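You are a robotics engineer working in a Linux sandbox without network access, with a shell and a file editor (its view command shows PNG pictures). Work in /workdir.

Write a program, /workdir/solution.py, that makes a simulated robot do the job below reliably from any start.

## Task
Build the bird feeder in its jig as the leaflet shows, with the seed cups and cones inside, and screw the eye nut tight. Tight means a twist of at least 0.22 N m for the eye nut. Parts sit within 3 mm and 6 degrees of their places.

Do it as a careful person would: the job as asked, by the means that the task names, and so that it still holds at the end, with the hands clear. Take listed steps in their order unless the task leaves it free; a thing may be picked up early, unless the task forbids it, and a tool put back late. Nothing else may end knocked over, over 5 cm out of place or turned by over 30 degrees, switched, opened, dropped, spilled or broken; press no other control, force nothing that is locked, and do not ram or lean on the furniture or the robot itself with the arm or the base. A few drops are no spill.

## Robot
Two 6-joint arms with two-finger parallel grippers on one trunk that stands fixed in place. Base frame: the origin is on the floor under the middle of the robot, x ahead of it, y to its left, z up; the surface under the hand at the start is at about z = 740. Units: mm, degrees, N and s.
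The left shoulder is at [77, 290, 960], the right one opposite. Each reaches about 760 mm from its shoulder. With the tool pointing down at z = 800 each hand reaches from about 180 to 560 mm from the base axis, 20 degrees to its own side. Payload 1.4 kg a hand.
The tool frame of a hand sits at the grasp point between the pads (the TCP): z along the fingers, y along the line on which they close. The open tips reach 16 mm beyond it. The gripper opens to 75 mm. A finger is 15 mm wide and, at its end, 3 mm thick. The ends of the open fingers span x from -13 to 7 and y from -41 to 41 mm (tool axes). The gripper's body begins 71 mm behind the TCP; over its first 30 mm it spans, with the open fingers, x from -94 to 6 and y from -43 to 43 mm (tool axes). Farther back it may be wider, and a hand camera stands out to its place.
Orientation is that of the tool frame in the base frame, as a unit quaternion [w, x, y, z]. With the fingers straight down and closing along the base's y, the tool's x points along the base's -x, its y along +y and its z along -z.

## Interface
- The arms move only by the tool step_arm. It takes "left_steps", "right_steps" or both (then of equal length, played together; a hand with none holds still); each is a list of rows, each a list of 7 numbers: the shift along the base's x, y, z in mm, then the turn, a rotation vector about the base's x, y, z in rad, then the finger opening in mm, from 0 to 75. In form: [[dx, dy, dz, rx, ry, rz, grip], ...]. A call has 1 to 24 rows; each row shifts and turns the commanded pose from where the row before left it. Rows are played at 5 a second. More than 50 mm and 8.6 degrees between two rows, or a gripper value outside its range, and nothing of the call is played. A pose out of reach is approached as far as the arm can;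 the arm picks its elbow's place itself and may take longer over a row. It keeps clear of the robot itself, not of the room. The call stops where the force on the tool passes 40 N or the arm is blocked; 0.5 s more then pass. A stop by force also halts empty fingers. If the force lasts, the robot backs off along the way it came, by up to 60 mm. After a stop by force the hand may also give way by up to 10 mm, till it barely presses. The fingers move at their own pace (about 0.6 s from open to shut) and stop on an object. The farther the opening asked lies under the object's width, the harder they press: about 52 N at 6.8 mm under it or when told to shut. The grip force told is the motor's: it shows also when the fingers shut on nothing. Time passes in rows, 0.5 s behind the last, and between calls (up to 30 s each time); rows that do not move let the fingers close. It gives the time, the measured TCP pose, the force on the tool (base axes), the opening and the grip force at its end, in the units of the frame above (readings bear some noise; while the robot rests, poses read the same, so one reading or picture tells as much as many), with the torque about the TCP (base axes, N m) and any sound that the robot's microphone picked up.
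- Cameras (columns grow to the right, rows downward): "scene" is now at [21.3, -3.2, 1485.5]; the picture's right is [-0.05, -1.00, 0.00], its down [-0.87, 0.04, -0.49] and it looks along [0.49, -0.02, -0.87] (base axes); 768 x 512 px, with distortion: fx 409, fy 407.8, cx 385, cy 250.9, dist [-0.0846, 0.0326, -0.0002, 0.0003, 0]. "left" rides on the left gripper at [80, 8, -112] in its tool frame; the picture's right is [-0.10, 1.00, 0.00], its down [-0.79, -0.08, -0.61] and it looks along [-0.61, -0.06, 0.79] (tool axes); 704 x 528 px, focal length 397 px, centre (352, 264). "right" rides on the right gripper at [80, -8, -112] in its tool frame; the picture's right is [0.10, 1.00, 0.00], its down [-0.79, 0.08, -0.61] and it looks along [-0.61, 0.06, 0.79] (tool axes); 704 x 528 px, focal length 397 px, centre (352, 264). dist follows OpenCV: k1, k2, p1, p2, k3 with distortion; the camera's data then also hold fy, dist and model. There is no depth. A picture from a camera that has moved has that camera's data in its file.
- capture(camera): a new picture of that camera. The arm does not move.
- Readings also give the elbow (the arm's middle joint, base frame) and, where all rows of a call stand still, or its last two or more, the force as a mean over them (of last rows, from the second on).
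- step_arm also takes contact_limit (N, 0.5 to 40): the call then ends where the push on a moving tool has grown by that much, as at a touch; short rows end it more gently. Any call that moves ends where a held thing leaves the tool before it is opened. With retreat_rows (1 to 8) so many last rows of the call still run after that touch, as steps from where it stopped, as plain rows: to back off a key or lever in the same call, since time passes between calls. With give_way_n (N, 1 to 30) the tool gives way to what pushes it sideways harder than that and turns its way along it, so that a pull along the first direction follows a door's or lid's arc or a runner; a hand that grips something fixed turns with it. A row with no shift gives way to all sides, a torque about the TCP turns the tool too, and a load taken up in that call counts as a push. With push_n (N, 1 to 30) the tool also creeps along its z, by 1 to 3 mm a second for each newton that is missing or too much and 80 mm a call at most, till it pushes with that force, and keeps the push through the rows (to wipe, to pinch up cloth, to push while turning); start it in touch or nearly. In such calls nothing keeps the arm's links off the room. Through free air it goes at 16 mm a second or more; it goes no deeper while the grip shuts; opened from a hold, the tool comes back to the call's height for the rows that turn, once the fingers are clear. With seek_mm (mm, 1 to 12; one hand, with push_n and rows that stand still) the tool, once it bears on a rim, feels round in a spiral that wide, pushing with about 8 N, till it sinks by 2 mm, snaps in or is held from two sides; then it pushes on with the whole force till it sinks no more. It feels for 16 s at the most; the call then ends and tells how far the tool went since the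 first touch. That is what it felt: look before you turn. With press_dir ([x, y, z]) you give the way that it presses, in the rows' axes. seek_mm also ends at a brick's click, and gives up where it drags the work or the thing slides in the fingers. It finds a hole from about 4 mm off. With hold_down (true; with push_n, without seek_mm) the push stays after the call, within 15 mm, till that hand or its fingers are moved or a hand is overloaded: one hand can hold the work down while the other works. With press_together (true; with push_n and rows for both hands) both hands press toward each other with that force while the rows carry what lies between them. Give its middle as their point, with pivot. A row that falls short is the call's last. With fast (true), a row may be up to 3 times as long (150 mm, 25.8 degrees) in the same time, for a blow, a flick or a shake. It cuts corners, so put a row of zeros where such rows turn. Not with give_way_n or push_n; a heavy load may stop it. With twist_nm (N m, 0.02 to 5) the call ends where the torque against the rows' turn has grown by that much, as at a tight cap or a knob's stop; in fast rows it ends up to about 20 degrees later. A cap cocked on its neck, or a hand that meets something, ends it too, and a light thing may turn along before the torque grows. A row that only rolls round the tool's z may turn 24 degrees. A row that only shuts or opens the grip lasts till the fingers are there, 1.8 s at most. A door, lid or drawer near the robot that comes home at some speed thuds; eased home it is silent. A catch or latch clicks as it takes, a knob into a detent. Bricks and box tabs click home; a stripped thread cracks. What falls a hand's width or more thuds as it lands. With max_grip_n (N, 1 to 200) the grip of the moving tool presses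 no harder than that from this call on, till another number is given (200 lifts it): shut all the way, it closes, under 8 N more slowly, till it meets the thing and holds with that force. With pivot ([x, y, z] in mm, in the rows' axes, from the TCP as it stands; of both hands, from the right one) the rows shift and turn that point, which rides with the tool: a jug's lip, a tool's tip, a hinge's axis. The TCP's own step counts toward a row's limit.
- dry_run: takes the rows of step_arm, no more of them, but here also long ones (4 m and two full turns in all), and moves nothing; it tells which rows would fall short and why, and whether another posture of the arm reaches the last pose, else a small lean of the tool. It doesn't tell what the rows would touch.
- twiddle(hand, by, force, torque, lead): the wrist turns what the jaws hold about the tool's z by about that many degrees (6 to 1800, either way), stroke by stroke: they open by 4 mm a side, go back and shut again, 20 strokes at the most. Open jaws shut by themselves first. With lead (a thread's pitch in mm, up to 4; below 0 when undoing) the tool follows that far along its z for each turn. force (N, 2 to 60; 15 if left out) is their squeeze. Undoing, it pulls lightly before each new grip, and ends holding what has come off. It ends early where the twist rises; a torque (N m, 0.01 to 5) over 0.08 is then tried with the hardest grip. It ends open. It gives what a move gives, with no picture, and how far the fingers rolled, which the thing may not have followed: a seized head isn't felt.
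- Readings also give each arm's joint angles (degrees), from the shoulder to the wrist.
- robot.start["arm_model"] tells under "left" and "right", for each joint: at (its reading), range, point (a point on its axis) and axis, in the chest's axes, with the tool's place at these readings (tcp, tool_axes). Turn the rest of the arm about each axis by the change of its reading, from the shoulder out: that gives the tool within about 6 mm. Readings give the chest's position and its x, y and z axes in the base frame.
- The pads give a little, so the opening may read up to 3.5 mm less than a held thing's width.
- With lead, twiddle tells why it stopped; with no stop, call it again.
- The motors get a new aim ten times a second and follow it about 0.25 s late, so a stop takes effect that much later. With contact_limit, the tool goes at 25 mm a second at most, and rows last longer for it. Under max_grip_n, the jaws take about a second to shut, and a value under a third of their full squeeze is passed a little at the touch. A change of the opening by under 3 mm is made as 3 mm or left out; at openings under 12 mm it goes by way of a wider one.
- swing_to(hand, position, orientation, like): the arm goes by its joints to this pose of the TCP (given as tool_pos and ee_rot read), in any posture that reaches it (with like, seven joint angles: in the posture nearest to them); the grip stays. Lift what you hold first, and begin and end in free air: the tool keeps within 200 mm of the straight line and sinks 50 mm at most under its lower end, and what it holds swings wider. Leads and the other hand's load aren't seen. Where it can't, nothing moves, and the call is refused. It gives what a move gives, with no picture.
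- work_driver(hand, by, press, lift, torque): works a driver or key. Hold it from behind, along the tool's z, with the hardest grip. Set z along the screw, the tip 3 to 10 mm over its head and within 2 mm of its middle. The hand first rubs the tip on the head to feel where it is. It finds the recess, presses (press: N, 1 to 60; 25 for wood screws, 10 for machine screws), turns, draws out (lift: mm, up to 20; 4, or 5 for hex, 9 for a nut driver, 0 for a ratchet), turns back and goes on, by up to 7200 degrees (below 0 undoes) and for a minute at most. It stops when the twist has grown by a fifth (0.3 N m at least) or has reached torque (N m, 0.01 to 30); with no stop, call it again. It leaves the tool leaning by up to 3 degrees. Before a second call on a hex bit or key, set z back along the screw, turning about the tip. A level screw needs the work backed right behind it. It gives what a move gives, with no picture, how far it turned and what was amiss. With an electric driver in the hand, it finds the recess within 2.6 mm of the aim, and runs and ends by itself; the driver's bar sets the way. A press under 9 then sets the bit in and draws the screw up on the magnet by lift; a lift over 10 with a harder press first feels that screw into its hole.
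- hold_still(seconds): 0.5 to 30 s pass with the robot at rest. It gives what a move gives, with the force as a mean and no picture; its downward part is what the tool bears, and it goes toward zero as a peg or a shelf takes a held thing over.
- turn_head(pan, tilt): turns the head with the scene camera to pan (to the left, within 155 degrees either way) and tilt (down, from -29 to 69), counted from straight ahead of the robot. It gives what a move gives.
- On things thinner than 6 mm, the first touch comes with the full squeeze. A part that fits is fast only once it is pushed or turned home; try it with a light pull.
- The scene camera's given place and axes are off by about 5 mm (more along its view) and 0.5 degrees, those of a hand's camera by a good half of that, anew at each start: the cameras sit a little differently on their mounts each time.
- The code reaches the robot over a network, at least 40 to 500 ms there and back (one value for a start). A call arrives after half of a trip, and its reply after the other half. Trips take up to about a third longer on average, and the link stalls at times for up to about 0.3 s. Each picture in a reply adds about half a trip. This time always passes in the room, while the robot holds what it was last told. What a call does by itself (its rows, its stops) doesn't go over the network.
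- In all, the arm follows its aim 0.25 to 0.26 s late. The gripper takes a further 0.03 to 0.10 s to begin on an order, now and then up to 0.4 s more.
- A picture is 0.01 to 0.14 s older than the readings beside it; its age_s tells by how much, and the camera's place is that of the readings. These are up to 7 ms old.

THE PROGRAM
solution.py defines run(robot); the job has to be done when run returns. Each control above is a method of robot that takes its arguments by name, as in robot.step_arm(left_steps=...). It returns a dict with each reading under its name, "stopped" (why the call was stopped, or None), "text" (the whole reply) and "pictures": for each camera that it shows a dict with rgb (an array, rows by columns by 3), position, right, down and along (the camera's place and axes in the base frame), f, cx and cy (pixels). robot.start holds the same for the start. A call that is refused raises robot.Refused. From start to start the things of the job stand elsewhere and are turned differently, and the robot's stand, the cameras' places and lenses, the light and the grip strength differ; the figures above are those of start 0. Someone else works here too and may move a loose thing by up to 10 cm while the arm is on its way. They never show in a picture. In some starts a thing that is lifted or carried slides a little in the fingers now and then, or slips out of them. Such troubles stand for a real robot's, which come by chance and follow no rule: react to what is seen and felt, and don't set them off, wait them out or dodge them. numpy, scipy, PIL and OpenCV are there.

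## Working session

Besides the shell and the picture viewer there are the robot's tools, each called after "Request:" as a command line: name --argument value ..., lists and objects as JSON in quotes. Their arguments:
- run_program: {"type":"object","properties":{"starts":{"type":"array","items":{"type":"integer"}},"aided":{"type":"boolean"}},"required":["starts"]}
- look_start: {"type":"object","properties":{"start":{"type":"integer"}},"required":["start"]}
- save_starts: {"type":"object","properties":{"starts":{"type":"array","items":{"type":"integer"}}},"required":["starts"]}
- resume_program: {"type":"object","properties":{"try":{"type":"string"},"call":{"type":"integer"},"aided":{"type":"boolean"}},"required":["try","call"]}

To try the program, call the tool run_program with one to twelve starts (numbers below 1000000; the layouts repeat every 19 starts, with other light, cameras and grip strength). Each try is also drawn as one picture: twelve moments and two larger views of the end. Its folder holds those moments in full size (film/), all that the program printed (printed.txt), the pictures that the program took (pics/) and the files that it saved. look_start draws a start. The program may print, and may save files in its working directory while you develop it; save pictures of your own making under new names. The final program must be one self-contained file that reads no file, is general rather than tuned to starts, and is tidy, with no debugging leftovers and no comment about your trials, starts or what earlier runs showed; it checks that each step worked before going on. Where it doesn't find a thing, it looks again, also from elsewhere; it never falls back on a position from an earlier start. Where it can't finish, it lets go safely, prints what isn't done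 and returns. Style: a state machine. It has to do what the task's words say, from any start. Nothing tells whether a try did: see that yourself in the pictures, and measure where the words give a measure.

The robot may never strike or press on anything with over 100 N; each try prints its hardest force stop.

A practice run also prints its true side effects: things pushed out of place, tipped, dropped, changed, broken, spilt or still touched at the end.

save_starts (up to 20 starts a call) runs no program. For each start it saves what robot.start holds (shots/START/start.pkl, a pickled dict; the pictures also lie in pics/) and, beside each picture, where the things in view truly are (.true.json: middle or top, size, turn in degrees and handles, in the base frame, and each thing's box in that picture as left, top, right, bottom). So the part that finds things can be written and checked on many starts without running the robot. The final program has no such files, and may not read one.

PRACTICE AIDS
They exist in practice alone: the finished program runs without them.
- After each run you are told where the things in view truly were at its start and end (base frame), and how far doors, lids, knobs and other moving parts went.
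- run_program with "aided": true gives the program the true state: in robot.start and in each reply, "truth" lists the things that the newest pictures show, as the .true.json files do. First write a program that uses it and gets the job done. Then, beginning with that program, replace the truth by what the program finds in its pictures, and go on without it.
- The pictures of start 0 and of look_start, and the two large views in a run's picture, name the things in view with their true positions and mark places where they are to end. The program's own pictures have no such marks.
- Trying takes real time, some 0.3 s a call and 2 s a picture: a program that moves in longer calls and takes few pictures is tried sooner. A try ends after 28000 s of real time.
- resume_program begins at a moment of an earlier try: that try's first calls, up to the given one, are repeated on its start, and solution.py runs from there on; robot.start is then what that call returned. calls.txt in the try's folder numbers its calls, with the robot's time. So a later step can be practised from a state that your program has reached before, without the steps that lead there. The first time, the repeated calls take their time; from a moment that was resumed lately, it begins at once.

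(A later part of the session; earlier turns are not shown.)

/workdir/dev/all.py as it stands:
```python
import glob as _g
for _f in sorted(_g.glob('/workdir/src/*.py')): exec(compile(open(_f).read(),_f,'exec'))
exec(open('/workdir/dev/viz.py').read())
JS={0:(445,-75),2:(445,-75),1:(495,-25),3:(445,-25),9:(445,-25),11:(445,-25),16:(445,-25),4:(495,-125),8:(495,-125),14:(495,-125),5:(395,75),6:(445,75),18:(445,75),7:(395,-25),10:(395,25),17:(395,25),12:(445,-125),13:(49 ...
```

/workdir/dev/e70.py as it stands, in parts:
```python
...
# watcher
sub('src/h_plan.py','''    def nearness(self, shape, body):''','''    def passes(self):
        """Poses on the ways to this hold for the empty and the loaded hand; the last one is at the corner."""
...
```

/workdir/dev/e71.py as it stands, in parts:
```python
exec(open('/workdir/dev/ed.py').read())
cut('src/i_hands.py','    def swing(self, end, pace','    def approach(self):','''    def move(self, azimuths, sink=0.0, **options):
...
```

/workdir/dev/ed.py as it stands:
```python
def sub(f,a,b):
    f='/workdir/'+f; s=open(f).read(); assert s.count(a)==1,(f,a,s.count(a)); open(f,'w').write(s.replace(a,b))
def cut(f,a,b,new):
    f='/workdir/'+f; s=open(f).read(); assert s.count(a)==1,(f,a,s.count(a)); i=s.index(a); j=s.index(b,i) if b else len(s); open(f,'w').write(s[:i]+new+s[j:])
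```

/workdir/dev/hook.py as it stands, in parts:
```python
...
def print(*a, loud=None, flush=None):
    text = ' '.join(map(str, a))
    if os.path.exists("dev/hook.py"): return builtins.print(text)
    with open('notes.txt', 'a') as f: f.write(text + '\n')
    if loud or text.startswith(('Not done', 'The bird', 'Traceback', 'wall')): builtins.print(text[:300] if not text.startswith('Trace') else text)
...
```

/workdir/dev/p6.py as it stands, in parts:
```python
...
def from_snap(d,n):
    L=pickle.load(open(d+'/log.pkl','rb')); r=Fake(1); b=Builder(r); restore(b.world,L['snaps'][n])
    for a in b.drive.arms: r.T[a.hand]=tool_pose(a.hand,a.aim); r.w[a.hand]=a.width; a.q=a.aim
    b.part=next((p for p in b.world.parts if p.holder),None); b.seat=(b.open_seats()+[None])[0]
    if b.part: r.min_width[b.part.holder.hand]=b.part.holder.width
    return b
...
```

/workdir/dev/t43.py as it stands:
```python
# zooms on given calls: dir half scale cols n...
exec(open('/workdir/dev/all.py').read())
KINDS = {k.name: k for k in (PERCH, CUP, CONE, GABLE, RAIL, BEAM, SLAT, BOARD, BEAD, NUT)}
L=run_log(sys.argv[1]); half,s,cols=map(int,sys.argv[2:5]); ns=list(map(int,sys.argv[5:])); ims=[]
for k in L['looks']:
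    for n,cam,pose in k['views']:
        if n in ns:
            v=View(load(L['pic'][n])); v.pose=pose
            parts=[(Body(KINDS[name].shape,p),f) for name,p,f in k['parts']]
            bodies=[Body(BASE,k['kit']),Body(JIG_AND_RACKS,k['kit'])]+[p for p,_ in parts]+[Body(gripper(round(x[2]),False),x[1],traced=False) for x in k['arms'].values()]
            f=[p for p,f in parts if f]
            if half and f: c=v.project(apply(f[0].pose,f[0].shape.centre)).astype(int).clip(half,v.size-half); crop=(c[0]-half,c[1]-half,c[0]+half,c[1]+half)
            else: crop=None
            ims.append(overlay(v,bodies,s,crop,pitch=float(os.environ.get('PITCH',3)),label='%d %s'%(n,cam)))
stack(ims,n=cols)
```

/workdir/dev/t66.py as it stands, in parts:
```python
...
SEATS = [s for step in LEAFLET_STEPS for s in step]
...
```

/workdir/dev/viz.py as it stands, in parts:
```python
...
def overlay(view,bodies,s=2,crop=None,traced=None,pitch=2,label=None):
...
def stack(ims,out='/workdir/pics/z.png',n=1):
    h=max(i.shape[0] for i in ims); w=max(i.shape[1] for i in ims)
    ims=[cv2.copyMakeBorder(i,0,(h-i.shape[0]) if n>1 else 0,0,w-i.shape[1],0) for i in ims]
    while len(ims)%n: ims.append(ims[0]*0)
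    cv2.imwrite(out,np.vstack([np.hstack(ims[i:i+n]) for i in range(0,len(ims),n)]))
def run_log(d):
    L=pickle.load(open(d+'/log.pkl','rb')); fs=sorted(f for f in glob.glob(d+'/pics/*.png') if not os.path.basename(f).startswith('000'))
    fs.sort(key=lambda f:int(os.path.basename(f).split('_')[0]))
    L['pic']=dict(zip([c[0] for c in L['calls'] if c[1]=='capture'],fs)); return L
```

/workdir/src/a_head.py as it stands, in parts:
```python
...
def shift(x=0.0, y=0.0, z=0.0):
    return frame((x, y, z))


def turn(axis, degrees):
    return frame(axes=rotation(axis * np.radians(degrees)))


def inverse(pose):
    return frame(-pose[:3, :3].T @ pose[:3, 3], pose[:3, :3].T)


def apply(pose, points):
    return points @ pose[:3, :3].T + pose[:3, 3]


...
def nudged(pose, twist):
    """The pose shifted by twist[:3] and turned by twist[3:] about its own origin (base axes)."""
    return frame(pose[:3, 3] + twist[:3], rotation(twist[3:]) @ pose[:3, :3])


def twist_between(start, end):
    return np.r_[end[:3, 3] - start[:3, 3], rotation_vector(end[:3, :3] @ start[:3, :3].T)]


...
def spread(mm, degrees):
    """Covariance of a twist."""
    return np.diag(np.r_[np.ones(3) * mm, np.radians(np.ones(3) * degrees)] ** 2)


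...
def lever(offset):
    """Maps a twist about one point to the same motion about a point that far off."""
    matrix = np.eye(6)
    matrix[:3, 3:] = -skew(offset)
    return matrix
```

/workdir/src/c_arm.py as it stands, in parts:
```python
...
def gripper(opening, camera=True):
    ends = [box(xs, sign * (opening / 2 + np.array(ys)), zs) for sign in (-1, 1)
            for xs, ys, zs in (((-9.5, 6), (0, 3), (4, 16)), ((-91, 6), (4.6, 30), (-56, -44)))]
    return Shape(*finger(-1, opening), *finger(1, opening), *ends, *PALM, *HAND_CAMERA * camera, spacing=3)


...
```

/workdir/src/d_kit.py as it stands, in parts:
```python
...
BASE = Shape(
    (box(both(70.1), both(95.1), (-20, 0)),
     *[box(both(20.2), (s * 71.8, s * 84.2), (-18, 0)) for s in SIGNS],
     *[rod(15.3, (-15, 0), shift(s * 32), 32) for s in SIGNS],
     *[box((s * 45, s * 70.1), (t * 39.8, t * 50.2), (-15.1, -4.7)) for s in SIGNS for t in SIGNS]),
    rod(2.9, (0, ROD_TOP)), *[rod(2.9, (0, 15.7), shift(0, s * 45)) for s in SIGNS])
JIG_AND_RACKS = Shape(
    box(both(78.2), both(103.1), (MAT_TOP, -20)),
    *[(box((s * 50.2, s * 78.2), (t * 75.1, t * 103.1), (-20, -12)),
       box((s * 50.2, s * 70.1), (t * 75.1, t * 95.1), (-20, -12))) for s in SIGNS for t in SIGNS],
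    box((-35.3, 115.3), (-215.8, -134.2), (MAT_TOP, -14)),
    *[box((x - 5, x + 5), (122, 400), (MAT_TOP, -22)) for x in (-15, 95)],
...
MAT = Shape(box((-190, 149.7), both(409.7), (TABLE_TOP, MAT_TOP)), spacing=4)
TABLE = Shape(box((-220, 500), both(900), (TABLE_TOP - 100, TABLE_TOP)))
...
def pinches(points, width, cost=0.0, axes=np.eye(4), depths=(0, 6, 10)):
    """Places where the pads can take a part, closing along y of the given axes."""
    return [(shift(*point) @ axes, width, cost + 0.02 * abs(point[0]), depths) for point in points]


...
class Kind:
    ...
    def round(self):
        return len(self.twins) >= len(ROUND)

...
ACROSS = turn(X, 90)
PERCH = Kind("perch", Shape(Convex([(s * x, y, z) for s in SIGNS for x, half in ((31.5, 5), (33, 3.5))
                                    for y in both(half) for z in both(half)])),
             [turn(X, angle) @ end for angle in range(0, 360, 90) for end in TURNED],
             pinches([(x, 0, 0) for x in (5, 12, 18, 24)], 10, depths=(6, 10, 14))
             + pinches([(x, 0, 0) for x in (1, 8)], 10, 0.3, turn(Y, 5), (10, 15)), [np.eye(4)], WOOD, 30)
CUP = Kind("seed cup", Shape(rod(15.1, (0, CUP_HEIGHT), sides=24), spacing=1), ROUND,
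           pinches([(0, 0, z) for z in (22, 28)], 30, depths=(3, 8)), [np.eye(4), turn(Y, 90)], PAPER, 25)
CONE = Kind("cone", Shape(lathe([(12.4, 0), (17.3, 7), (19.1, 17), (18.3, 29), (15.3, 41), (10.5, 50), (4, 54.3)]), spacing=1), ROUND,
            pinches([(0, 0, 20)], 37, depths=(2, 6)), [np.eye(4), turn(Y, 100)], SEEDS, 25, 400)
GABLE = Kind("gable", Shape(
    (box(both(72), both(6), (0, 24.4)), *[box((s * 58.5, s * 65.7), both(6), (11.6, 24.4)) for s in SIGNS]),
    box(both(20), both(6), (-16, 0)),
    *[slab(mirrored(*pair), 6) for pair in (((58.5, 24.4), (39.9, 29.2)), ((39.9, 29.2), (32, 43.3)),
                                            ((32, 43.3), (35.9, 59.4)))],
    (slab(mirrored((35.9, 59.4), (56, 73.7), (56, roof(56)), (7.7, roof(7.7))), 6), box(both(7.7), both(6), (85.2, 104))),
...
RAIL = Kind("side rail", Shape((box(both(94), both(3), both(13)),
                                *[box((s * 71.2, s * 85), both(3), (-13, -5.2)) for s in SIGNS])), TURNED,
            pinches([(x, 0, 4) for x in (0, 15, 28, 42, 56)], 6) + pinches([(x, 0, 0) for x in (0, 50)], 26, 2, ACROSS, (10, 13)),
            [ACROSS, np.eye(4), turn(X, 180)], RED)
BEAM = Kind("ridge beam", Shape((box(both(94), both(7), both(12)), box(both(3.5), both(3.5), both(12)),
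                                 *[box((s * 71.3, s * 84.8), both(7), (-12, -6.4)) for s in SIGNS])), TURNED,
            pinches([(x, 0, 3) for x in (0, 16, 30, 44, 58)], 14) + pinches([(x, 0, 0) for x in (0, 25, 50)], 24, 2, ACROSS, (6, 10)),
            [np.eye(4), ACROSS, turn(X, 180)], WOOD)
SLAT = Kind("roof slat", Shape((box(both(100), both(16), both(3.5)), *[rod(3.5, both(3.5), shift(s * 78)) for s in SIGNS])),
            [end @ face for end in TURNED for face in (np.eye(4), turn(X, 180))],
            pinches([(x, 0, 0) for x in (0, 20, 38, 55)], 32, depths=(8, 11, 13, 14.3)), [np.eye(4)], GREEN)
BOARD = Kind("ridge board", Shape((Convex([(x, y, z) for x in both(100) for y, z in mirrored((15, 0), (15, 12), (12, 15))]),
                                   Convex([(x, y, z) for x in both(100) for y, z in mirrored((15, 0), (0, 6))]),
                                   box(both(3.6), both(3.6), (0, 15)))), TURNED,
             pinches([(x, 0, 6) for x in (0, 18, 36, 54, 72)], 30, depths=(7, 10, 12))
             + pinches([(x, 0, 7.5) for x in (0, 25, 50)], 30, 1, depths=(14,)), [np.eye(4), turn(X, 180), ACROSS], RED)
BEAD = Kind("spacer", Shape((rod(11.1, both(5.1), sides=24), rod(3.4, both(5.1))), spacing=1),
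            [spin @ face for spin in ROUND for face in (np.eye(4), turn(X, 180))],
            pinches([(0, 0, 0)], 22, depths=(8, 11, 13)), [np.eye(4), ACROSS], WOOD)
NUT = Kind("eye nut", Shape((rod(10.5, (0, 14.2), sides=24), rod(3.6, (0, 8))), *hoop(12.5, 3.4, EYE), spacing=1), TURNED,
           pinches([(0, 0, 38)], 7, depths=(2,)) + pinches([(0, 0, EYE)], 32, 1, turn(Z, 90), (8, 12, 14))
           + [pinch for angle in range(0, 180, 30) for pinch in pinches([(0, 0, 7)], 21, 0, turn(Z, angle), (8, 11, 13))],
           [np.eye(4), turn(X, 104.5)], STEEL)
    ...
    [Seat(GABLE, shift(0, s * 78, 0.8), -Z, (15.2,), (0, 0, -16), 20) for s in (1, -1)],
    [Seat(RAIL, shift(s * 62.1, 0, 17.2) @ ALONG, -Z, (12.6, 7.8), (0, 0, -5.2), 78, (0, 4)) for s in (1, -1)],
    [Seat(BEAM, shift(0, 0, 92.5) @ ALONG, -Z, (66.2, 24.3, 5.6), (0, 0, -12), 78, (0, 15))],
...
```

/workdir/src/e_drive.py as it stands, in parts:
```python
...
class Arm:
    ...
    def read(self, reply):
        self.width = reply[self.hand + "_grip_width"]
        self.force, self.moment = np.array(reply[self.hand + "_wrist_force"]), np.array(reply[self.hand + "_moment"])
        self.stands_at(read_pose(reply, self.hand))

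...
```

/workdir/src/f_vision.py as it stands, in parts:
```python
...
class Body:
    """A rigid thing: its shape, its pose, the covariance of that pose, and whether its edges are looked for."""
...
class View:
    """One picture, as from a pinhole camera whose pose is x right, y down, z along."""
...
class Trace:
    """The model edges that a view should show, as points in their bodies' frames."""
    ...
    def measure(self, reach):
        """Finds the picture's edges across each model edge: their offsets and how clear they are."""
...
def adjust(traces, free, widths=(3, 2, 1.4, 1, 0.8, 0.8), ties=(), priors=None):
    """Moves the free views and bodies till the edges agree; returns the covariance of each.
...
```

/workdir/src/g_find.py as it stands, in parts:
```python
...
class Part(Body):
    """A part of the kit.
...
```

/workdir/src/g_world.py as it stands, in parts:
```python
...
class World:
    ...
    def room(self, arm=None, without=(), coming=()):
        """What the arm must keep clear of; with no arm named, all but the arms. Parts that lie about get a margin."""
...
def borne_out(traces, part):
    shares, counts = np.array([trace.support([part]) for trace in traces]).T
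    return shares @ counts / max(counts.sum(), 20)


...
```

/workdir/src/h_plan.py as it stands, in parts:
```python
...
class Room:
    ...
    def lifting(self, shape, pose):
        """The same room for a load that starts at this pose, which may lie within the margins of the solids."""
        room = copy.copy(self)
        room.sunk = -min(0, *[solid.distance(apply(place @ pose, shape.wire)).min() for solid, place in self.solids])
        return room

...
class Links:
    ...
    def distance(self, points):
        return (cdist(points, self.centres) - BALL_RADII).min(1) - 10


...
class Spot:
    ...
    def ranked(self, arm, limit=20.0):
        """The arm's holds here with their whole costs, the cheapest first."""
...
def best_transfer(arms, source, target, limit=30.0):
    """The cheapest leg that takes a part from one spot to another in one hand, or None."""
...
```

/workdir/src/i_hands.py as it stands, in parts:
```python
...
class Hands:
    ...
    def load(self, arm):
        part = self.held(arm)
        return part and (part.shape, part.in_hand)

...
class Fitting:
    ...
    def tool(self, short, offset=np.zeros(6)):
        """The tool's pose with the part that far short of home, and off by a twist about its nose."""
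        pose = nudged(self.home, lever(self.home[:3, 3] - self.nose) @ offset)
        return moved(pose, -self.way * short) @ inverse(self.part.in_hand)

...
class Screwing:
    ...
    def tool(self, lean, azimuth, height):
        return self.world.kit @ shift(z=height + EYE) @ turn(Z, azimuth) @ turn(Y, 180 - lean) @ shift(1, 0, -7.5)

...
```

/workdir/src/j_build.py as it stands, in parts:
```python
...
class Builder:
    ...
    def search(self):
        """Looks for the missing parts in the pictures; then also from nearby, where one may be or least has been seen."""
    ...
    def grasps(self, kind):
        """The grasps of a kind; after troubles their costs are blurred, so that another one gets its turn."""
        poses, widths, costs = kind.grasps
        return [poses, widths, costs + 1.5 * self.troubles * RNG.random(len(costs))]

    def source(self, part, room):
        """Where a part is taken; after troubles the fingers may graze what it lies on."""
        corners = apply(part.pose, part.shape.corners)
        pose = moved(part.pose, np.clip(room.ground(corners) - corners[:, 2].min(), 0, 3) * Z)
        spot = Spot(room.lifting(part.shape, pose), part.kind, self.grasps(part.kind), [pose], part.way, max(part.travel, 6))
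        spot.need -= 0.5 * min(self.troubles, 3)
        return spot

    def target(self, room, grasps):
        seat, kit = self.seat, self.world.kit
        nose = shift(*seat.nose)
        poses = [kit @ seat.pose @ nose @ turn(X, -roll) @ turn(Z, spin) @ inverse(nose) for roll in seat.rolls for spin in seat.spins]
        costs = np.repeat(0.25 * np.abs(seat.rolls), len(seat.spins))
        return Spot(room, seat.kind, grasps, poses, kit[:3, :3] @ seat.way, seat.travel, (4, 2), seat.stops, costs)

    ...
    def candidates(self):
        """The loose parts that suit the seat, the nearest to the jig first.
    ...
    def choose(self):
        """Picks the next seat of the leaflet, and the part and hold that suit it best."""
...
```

```bash
cd /workdir; cat > /tmp/e1.py <<'EOF'
exec(open('/workdir/dev/ed.py').read())
sub('src/h_plan.py','''        room.sunk = -min(0, *[solid.distance(apply(place @ pose, shape.wire)).min() for solid, place in self.solids])
''','''        room.sunk = max(0, *[2 - solid.distance(apply(place @ pose, shape.wire)).min()
                             for solid, place in self.solids if solid not in (MAT, TABLE)])
''')
EOF
python3 /tmp/e1.py
cat > /tmp/t1.py <<'EOF'
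exec(open('/workdir/dev/p6.py').read())
b=from_snap('runs/028_start149',654)
t=time.time(); s=b.choose(); print(s.__name__, time.time()-t)
if s.__name__=='make_way': s=s(); print(s.__name__, time.time()-t)
EOF
python3 /tmp/t1.py &
cat > /tmp/t2.py <<'EOF'
exec(open('/workdir/dev/p6.py').read())
b=from_snap('runs/028_start153',351); w=b.world; seat=b.seat=SEATS[10]
print('stand',[a.state[18:21].round(1) for a in b.drive.arms], w.kit[:3,3])
parts=b.candidates(); base=list(RAIL.pinches)
s0=[a.state[18] for a in b.drive.arms]
def trial(tag,pin,rolls):
    RAIL.pinches=pin; RAIL.__dict__.pop('grasps',None); seat.rolls=rolls; out=[]
    for d in (0,-6,-12):
        for a,s in zip(b.drive.arms,s0): a.state[18]=s+d
        t=time.time(); tg=b.target(w.room(None,()),RAIL.grasps)
        legs=[best_transfer(b.drive.arms,b.source(p,w.room(None,[p])),tg,40) for p in parts]
        out.append([l and round(l.cost,1) for l in legs]+[[ (lambda r:r and round(r[0],1))(next(tg.ranked(a,40),None)) for a in b.drive.arms],round(time.time()-t)])
    print(tag,len(RAIL.grasps[0]),out,flush=True)
trial('base',base,(0,))
trial('roll',base,(0,2.5))
trial('roll+fine',base+pinches([(x,0,4) for x in (6,12)],6,0.2,turn(Y,5),(4,8)),(0,2.5))
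trial('roll4+fine',base+pinches([(x,0,4) for x in (6,12)],6,0.2,turn(Y,5),(4,8)),(0,2.5,4))
EOF
python3 /tmp/t2.py; wait
```

```text
   == take ridge board [ 72 325 -21] for 17 call 654 cost 7.7 left g [-6.7  0.  19.8] z [ 0.5 -0.2 -0.9] [-0.  -0.5 -0.9] stop 0 sl 32  15s
take 14.990684509277344
stand [array([-14.2,   3.2,   5.5]), array([-16.2,   0.7,   2.8])] [489.09 -22.58 778.  ]
base 902 [[None, None, [None, None], 16], [None, None, [None, None], 4], [None, None, [None, None], 3]]
roll 902 [[np.float64(8.7), np.float64(8.7), [None, np.float64(9.3)], 6], [np.float64(11.8), np.float64(11.8), [None, np.float64(12.5)], 4], [None, None, [None, None], 5]]
roll+fine 1070 [[np.float64(8.7), np.float64(8.7), [None, np.float64(9.3)], 6], [np.float64(11.8), np.float64(11.8), [None, np.float64(12.5)], 5], [None, None, [None, None], 6]]
roll4+fine 1070 [[np.float64(8.7), np.float64(8.7), [None, np.float64(8.7)], 9], [np.float64(9.9), np.float64(9.9), [None, np.float64(9.1)], 7], [np.float64(12.9), np.float64(12.9), [None, np.float64(12.0)], 7]]
```

```bash
cd /workdir; cat > /tmp/e1.py <<'EOF'
exec(open('/workdir/dev/ed.py').read())
sub('src/d_kit.py','''(0, 0, -5.2), 78, (0, 4)) for s in (1, -1)],''','''(0, 0, -5.2), 78, (0, 4), s * np.array((0, 2.5, 4)))
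     for s in (1, -1)],''')
sub('src/d_kit.py','''            pinches([(x, 0, 4) for x in (0, 15, 28, 42, 56)], 6) + pinches([(x, 0, 0) for x in (0, 50)], 26, 2, ACROSS, (10, 13)),
''','''            pinches([(x, 0, 4) for x in (0, 15, 28, 42, 56)], 6) + pinches([(x, 0, 4) for x in (6, 12)], 6, 0.2, turn(Y, 5), (4, 8))
            + pinches([(x, 0, 0) for x in (0, 50)], 26, 2, ACROSS, (10, 13)),
''')
EOF
python3 /tmp/e1.py
grep -n "ridge beam\|Trouble\|#4[6-9]\|#5[5-7]" runs/028_start165/notes.txt | sed -n 1,90p | cut -c1-200
```

```text
14:      look r#45 d1.3/0.2 l#46 d0.6/0.1 | [-0.2  1.1  0.9 -0.   0.1  0.8] s0.72
17:      look r#49 d2.1/0.1 l#50 d0.7/0.1 | [ 1.7 -1.5  0.5  0.   0.  -0.7] s0.78
256:      look r#460 d0.7/0.2 l#461 d0.3/0.1 | [ 1.3  0.5 -0.2 -0.  -1.9 -0.1] s0.84
259:   == take ridge beam [  60 -381  -13] for 12 call 462 cost 4.7 right g [45.9  0.   1.4] z [ 0.5 -0.3 -0.8] [ 0.   0.6 -0.8] stop 0 sl 31  1s
260:      look r#464 d1.6/0.2 | [0.  0.2 1.1 0.1 0.3 0.2] s0.89
261:      look r#467 d1.0/0.1 | [-0.8  0.5  0.4  0.6 -0.2 -0.1] s0.77
262:      look r#469 d0.5/0.2 | [ 0.4 -0.2 -0.4 -1.   0.4 -0. ] s0.76
264:      look r#473 d0.6/0.2 | [-0.8 -0.6 -0.6  0.6  0.1  0. ] s0.86
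265:   -- fit ridge beam [  63 -382   20] for 12 call 473 cost 2.4 right g [46.8 -0.1 -0.5] z [ 0.5 -0.3 -0.8] [ 0.   0.6 -0.8] stop 0 sl 33  0s
266:      look r#477 d3.1/0.2 l#478 d1.2/0.2 | [ 0.6  1.1  0.1 -0.1 -0.1  0.1] s0.32
267:Trouble: the ridge beam is not seen where it should be.
268:   -- fit ridge beam [  4 -16 180] for 12 call 479 cost 3.1 right g [46.8 -0.1 -0.5] z [ 0.   0.6 -0.8] [ 0.   0.6 -0.8] stop 0 sl 33  0s
269:      look r#481 d2.9/0.3 l#482 d0.5/0.1 | [ 0.6  1.   0.2  0.  -0.2  0. ] s0.31
270:Trouble: the ridge beam is not seen where it should be.
271:   -- set_down ridge beam [  2 -15 175] for 12 call 483 cost 14.9 right g [46.8 -0.1 -0.5] z [ 0.   0.6 -0.8] [ 0.   0.6 -0.8] stop 7 sl 33  0s
272:      look r#485 d3.5/0.6 | [ 0.1  3.8 -2.7 -4.  -1.5 -0.2] s0.54
274:Trouble: stopped in row 15 (right hand): the force on the tool changed by as much as was asked; the commanded pose now lies on the row's line, as far along as the tool got.
275:   -- fit ridge beam [-159    8   45] for 12 call 488 cost 4.8 right g [46.6 -0.9  1.6] z [ 0.   0.8 -0.6] [ 0.   0.7 -0.7] stop 0 sl 34  0s
276:      look r#490 d2.0/0.4 l#491 d1.1/0.3 | [ 2.3 12.2 29.6 11.7 -0.  -0.6] s0.44
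277:   -- hand_over ridge beam [  2   8 206] for 12 call 491 cost 2.9 right g [ 62.7  -0.4 -15. ] z [ 0.   0.7 -0.7] [ 0.1  0.9 -0.5] stop 0.0 sl 38 HANDOVER 1s
278:      look l#496 d0.9/0.2 r#497 d2.3/0.1 | [-1.8 -1.3  4.1  1.8  1.4  2.4] s0.44
279:      look l#499 d1.4/0.1 r#500 d1.3/0.2 | [ 1.  -2.   4.2  2.5  0.7  0.3] s0.51
281:Trouble: the fingers missed the ridge beam.
282:   -- hand_over ridge beam [-110   23  118] for 12 call 505 cost 4.0 right g [ 63.9   1.  -17.6] z [ 0.1  0.9 -0.5] [ 0.2  0.8 -0.5] stop 0.0 sl 41 HANDOVER 1s
286:Trouble: the fingers missed the ridge beam.
287:   -- set_down ridge beam [-106   21  124] for 12 call 519 cost 27.0 right g [ 62.3  -0.3 -20.6] z [ 0.2  0.8 -0.5] [-0.   0.4 -0.9] stop 36 sl 55  0s
291:   == take ridge beam [-173   88  -19] for 12 call 531 cost 6.1 left g [8. 0. 9.] z [-0.  -0.8 -0.6] [-0.  -0.8 -0.6] stop 0 sl 34  0s
296:   -- fit ridge beam [-174   65   13] for 12 call 542 cost 3.1 left g [ 7.9 -0.3  9. ] z [ 0.  -0.8 -0.6] [-0.  -0.8 -0.6] stop 0 sl 32  0s
300:Trouble: stopped in row 8 (left hand): the held thing left the tool; the commanded pose is now the measured one.
302:      look l#551 d0.3/0.2
303:      look r#553 d0.9/0.2
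304:      look r#555 d1.3/0.2
306:   == take ridge beam [-148  -18  -17] for 12 call 555 cost 7.7 left g [8. 0. 9.] z [-0.  -0.8 -0.6] [-0.  -0.8 -0.6] stop 0 sl 33  0s
307:      look l#557 d0.8/0.3 | [ 0.3  0.2  0.3 -0.2 -0.3  0. ] s0.79
308:      look l#560 d1.1/0.3 | [-0.2 -1.5  0.5 -0.1 -0.   0.1] s0.86
309:      look l#562 d0.6/0.2 | [ 0.3  0.4  0.6  0.2  0.4 -0.1] s0.76
311:      look l#566 d1.1/0.2 | [-0.6  0.1  0.4 -0.3 -0.2  0.2] s0.81
312:   -- fit ridge beam [-148  -20   13] for 12 call 566 cost 3.7 left g [-9.  -0.2  8.7] z [-0.  -0.8 -0.6] [-0.  -0.8 -0.6] stop 0 sl 32  0s
313:      look l#569 d1.2/0.2 r#570 d1.6/0.5 | [ 0.3  0.7 -0.8  0.  -0.   0.2] s0.71
314:      look l#572 d1.0/0.0 r#573 d0.4/0.1 | [-0.5  0.9 -0.3  0.1  0.  -0.1] s0.74
317:      look l#576 d1.5/0.1 r#577 d0.5/0.1 | [-0.3  0.5 -1.6  0.1 -0.1 -0. ] s0.72
373:Trouble: the ridge beam did not go in.
374:   -- set_down ridge beam [  2   6 181] for 12 call 666 cost 19.3 left g [-8.8 -0.4  7.4] z [-0.  -0.8 -0.6] [-0.  -0.8 -0.5] stop 7 sl 30  0s
378:   == take ridge beam [-179  -30  -18] for 12 call 677 cost 10.1 left g [38.  0.  9.] z [-0.  -0.8 -0.6] [-0.  -0.8 -0.6] stop 0 sl 30  0s
383:   -- fit ridge beam [-180  -30    8] for 12 call 687 cost 3.2 left g [-39.8  -0.1   8.2] z [-0.  -0.8 -0.7] [-0.  -0.8 -0.6] stop 0 sl 31  0s
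385:   -- fit ridge beam [  3   5 190] for 12 call 690 cost 3.4 left g [-40.2   0.    3.7] z [ 0.  -0.8 -0.6] [ 0.  -0.8 -0.6] stop 0 sl 32  0s
450:Trouble: the ridge beam did not go in.
454:Not done: put in the ridge beam; put in the roof slat; put in the roof slat; put in the roof slat; put in the roof slat; put in the ridge board; put in the spacer; put in the eye nut; tighten the 
```

```bash
cd /workdir; cat > dev/rb.py <<'EOF'
exec(open('/workdir/dev/all.py').read())
np.set_printoptions(precision=2, suppress=True, linewidth=220)
KINDS = {k.name: k for k in (PERCH, CUP, CONE, GABLE, RAIL, BEAM, SLAT, BOARD, BEAD, NUT)}
def rebuild(L,k):
    views=[]
    for n,cam,pose in k['views']:
        v=View(load(L['pic'][n])); v.pose=pose; v.n=n; v.cam=cam; views.append(v)
    parts=[(Part(KINDS[name].shape,p,kind=KINDS[name]),f) for name,p,f in k['parts']]
    bodies=[Body(BASE,k['kit']),Body(JIG_AND_RACKS,k['kit']),Body(MAT,k['kit'])]+[p for p,_ in parts]+[Body(gripper(round(x[2]),False),x[1],traced=False) for x in k['arms'].values()]
    return views,bodies,next((p for p,f in parts if f),None)
def look_at(L,n): return next(k for k in L['looks'] if any(v[0]==n for v in k['views']))
EOF
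cat > /tmp/t3.py <<'EOF'
exec(open('/workdir/dev/rb.py').read())
L=run_log('runs/028_start165')
views,bodies,part=rebuild(L,look_at(L,473)); tool=look_at(L,473)['arms']['right'][1]; inh=inverse(tool)@part.pose
for n in (473,477,481,485,490,497):
    k=look_at(L,n); views,bodies,part=rebuild(L,k); v=[v for v in views if v.cam=='right'][0]; tool=v.pose@inverse(k['arms']['right'][3])
    out=[]; t=time.time()
    for ang in range(-144,145,12):
        start=tool@turn(Y,ang)@shift(-2.5,0,8)@shift(2.5,0,-8)@inh if False else tool@shift(-2.5,0,8)@turn(Y,ang)@shift(2.5,0,-8)@inh
        rows = lever(start[:3, 3] - tool[:3, 3]) @ np.kron(np.eye(2), tool[:3, :3])
        part.pose=start; part.cov = rows @ spread((3, 0.45, 3), (0.9, 6, 0.9)) @ rows.T
        part.pose = nudged(start, search([Trace(view, bodies, [part], 2) for view in views], [part], start[:3, 3], part.cov))
        traces = [Trace(view, bodies, [part], 2) for view in views]
        adjust(traces, [part], (2, 1.4, 1, 1), priors={part: start})
        out.append((ang,round(float(borne_out(traces,part)),2),sum(len(t.owner) for t in traces)))
    print(n,'%.1fs'%(time.time()-t),out)
EOF
python3 /tmp/t3.py; sed -n 100,169p src/b_shapes.py | grep -n -A32 "^FINGER"
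```

```text
473 0.8s [(-144, 0.49, 220), (-132, 0.49, 241), (-120, 0.56, 217), (-108, 0.55, 211), (-96, 0.45, 145), (-84, 0.52, 128), (-72, 0.42, 131), (-60, 0.41, 122), (-48, 0.38, 146), (-36, 0.38, 201), (-24, 0.4, 167), (-12, 0.84, 150), (0, 0.86, 166), (12, 0.69, 136), (24, 0.44, 221), (36, 0.42, 169), (48, 0.45, 195), (60, 0.42, 158), (72, 0.46, 156), (84, 0.42, 161), (96, 0.42, 157), (108, 0.38, 168), (120, 0.34, 182), (132, 0.33, 188), (144, 0.2, 311)]
477 1.9s [(-144, 0.29, 472), (-132, 0.36, 424), (-120, 0.37, 427), (-108, 0.47, 291), (-96, 0.56, 328), (-84, 0.5, 370), (-72, 0.5, 373), (-60, 0.29, 475), (-48, 0.3, 433), (-36, 0.37, 537), (-24, 0.33, 581), (-12, 0.33, 587), (0, 0.29, 462), (12, 0.31, 449), (24, 0.39, 506), (36, 0.26, 522), (48, 0.31, 519), (60, 0.36, 603), (72, 0.39, 467), (84, 0.36, 468), (96, 0.38, 380), (108, 0.41, 448), (120, 0.36, 443), (132, 0.4, 386), (144, 0.38, 444)]
481 1.9s [(-144, 0.3, 477), (-132, 0.34, 395), (-120, 0.32, 389), (-108, 0.38, 393), (-96, 0.58, 302), (-84, 0.42, 400), (-72, 0.49, 358), (-60, 0.47, 392), (-48, 0.28, 441), (-36, 0.38, 547), (-24, 0.3, 594), (-12, 0.32, 533), (0, 0.32, 520), (12, 0.25, 513), (24, 0.36, 507), (36, 0.25, 522), (48, 0.25, 531), (60, 0.33, 616), (72, 0.39, 439), (84, 0.41, 458), (96, 0.39, 457), (108, 0.37, 413), (120, 0.37, 412), (132, 0.36, 430), (144, 0.34, 453)]
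485 0.8s [(-144, 0.22, 41), (-132, 0.49, 256), (-120, 0.53, 251), (-108, 0.51, 223), (-96, 0.49, 214), (-84, 0.51, 158), (-72, 0.53, 164), (-60, 0.51, 160), (-48, 0.45, 160), (-36, 0.39, 201), (-24, 0.46, 211), (-12, 0.51, 176), (0, 0.42, 170), (12, 0.69, 77), (24, 0.46, 232), (36, 0.48, 288), (48, 0.46, 299), (60, 0.42, 284), (72, 0.48, 236), (84, 0.52, 223), (96, 0.48, 242), (108, 0.55, 235), (120, 0.56, 241), (132, 0.53, 242), (144, 0.53, 252)]
490 1.7s [(-144, 0.39, 412), (-132, 0.39, 421), (-120, 0.38, 366), (-108, 0.38, 371), (-96, 0.3, 417), (-84, 0.4, 384), (-72, 0.42, 374), (-60, 0.3, 420), (-48, 0.26, 474), (-36, 0.36, 488), (-24, 0.36, 482), (-12, 0.38, 499), (0, 0.31, 490), (12, 0.27, 449), (24, 0.35, 516), (36, 0.24, 449), (48, 0.24, 523), (60, 0.32, 668), (72, 0.32, 650), (84, 0.34, 647), (96, 0.39, 468), (108, 0.42, 446), (120, 0.44, 456), (132, 0.39, 385), (144, 0.35, 438)]
497 1.7s [(-144, 0.31, 462), (-132, 0.28, 434), (-120, 0.34, 414), (-108, 0.36, 435), (-96, 0.37, 425), (-84, 0.34, 538), (-72, 0.38, 519), (-60, 0.41, 497), (-48, 0.36, 374), (-36, 0.36, 373), (-24, 0.43, 257), (-12, 0.36, 381), (0, 0.36, 286), (12, 0.34, 388), (24, 0.42, 360), (36, 0.31, 365), (48, 0.35, 483), (60, 0.32, 486), (72, 0.43, 507), (84, 0.49, 489), (96, 0.44, 447), (108, 0.52, 460), (120, 0.53, 462), (132, 0.5, 441), (144, 0.45, 377)]
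```

```bash
cd /workdir; python3 dev/t43.py runs/028_start165 0 1 2 473 477 478 481
```

```text
(no output)
```

View /workdir/pics/z.png

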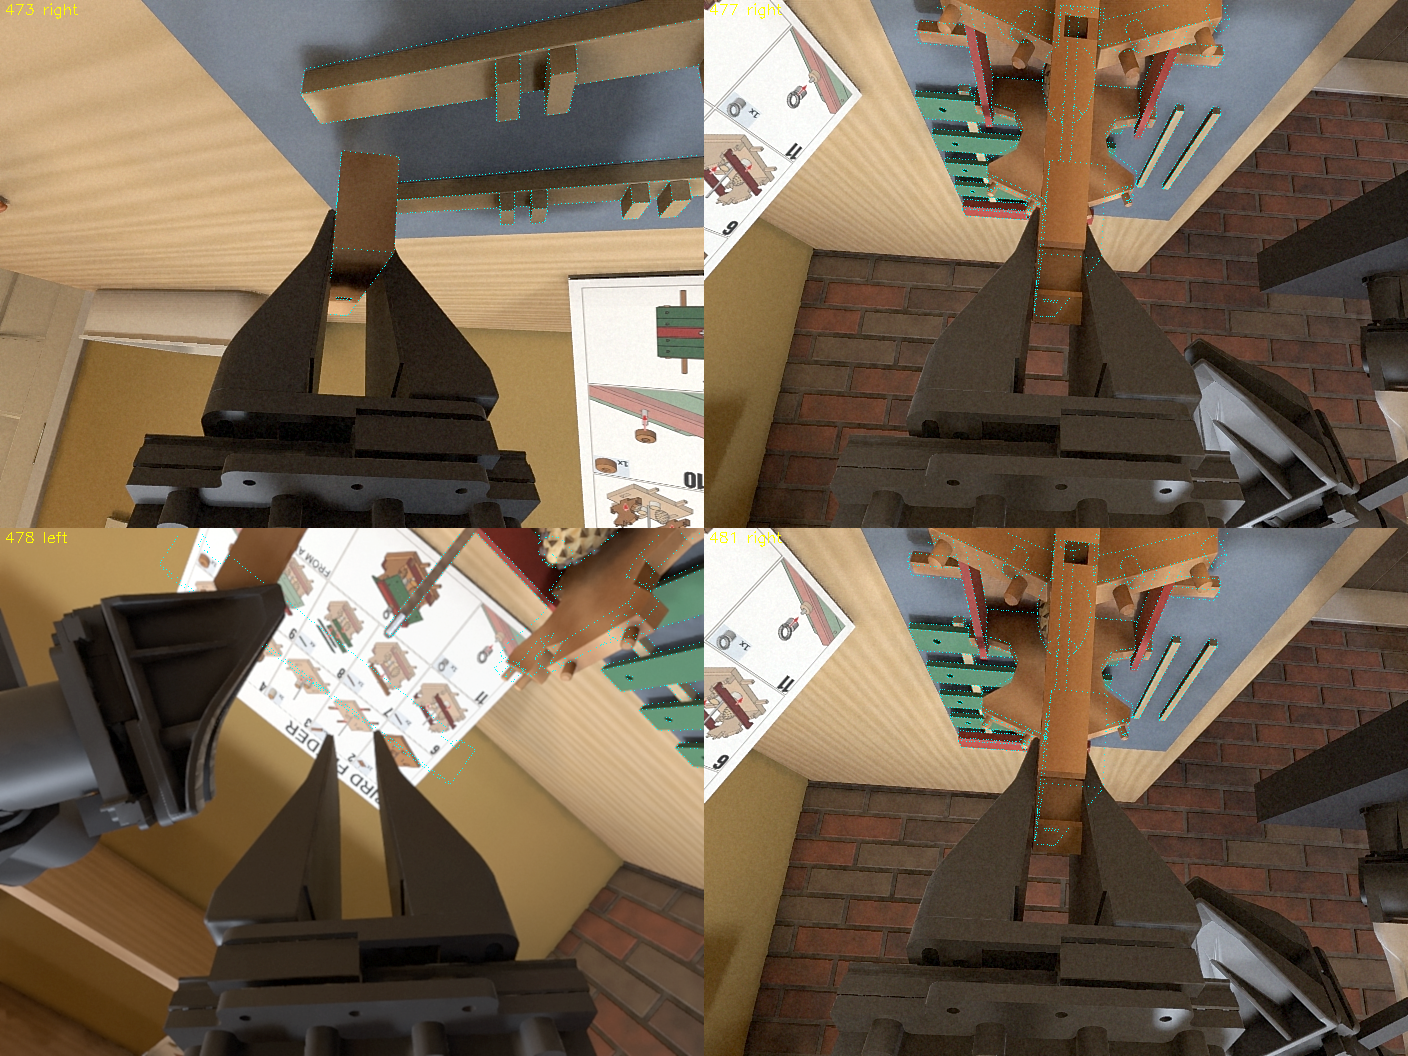

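```bash
cd /workdir; cat > /tmp/t3.py <<'EOF'
exec(open('/workdir/dev/rb.py').read())
L=run_log('runs/028_start165')
views,bodies,part=rebuild(L,look_at(L,473)); tool=look_at(L,473)['arms']['right'][1]; inh=inverse(tool)@part.pose
ims=[]
for n in (477,481,485):
    k=look_at(L,n); views,bodies,part=rebuild(L,k); v=[v for v in views if v.cam=='right'][0]; tool=v.pose@inverse(k['arms']['right'][3])
    out=[]; t=time.time()
    for ang in range(-120,-59,6):
      for rep in range(2):
        start=tool@shift(-2.5,0,8)@turn(Y,ang)@shift(2.5,0,-8)@inh
        rows = lever(start[:3, 3] - tool[:3, 3]) @ np.kron(np.eye(2), tool[:3, :3])
        part.pose=start; part.cov = rows @ spread((8, 0.45, 8), (0.9, 4, 0.9)) @ rows.T
        for _ in range(2):
          part.pose = nudged(part.pose, search([Trace(view, bodies, [part], 2) for view in views], [part], part.pose[:3, 3], part.cov))
        traces = [Trace(view, bodies, [part], 2) for view in views]
        adjust(traces, [part], (2, 1.4, 1, 1), priors={part: start})
        traces = [Trace(view, bodies, [part], 2).measure(3) for view in views]
        out.append((round(float(borne_out(traces,part)),2),ang,sum(len(t.owner) for t in traces),part.pose))
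    out.sort(key=lambda o:-o[0])
    for o in out[:4]: print(n,o[:3],'grasp',(inverse(o[3])@tool)[:3,3],np.degrees(twist_between(inh,inverse(tool)@o[3])[3:]),'x',o[3][:3,0])
    part.pose=out[0][3]
    if n!=481: ims+=[overlay(v,bodies,1,None,pitch=3,label=str(v.n)) for v in views]
stack(ims,n=2)
EOF
python3 /tmp/t3.py
```

```text
477 (0.66, -108, 334) grasp [14.2  -0.   -8.93] [  0.25 -85.21   0.51] x [-0.   -0.14 -0.99]
477 (0.65, -102, 343) grasp [22.17 -0.07 -8.92] [  0.32 -85.12   0.57] x [-0.   -0.15 -0.99]
477 (0.65, -96, 343) grasp [22.14 -0.04 -8.87] [  0.28 -85.05   0.53] x [-0.   -0.15 -0.99]
477 (0.65, -90, 343) grasp [22.17 -0.04 -8.9 ] [  0.3  -85.08   0.53] x [-0.   -0.15 -0.99]
481 (0.63, -102, 328) grasp [21.96  0.22 -7.9 ] [  0.16 -82.72   0.24] x [-0.   -0.19 -0.98]
481 (0.62, -96, 327) grasp [21.99  0.17 -7.91] [  0.2  -82.69   0.3 ] x [-0.   -0.19 -0.98]
481 (0.62, -96, 329) grasp [21.95  0.21 -7.91] [  0.17 -82.72   0.26] x [-0.   -0.19 -0.98]
481 (0.61, -102, 315) grasp [14.06  0.19 -8.02] [  0.14 -83.1    0.34] x [-0.   -0.18 -0.98]
485 (0.55, -90, 100) grasp [53.95 -1.26 21.33] [  0.02 -91.1   -1.04] x [ 0.15  0.24 -0.96]
485 (0.52, -96, 109) grasp [49.94 -1.36 22.1 ] [ -0.04 -96.86  -0.81] x [ 0.14  0.34 -0.93]
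485 (0.51, -108, 138) grasp [39.16 -1.4  26.24] [  -0.15 -105.28   -0.69] x [ 0.11  0.47 -0.88]
485 (0.51, -108, 138) grasp [39.21 -1.41 26.  ] [  -0.16 -105.44   -0.68] x [ 0.11  0.47 -0.87]
```

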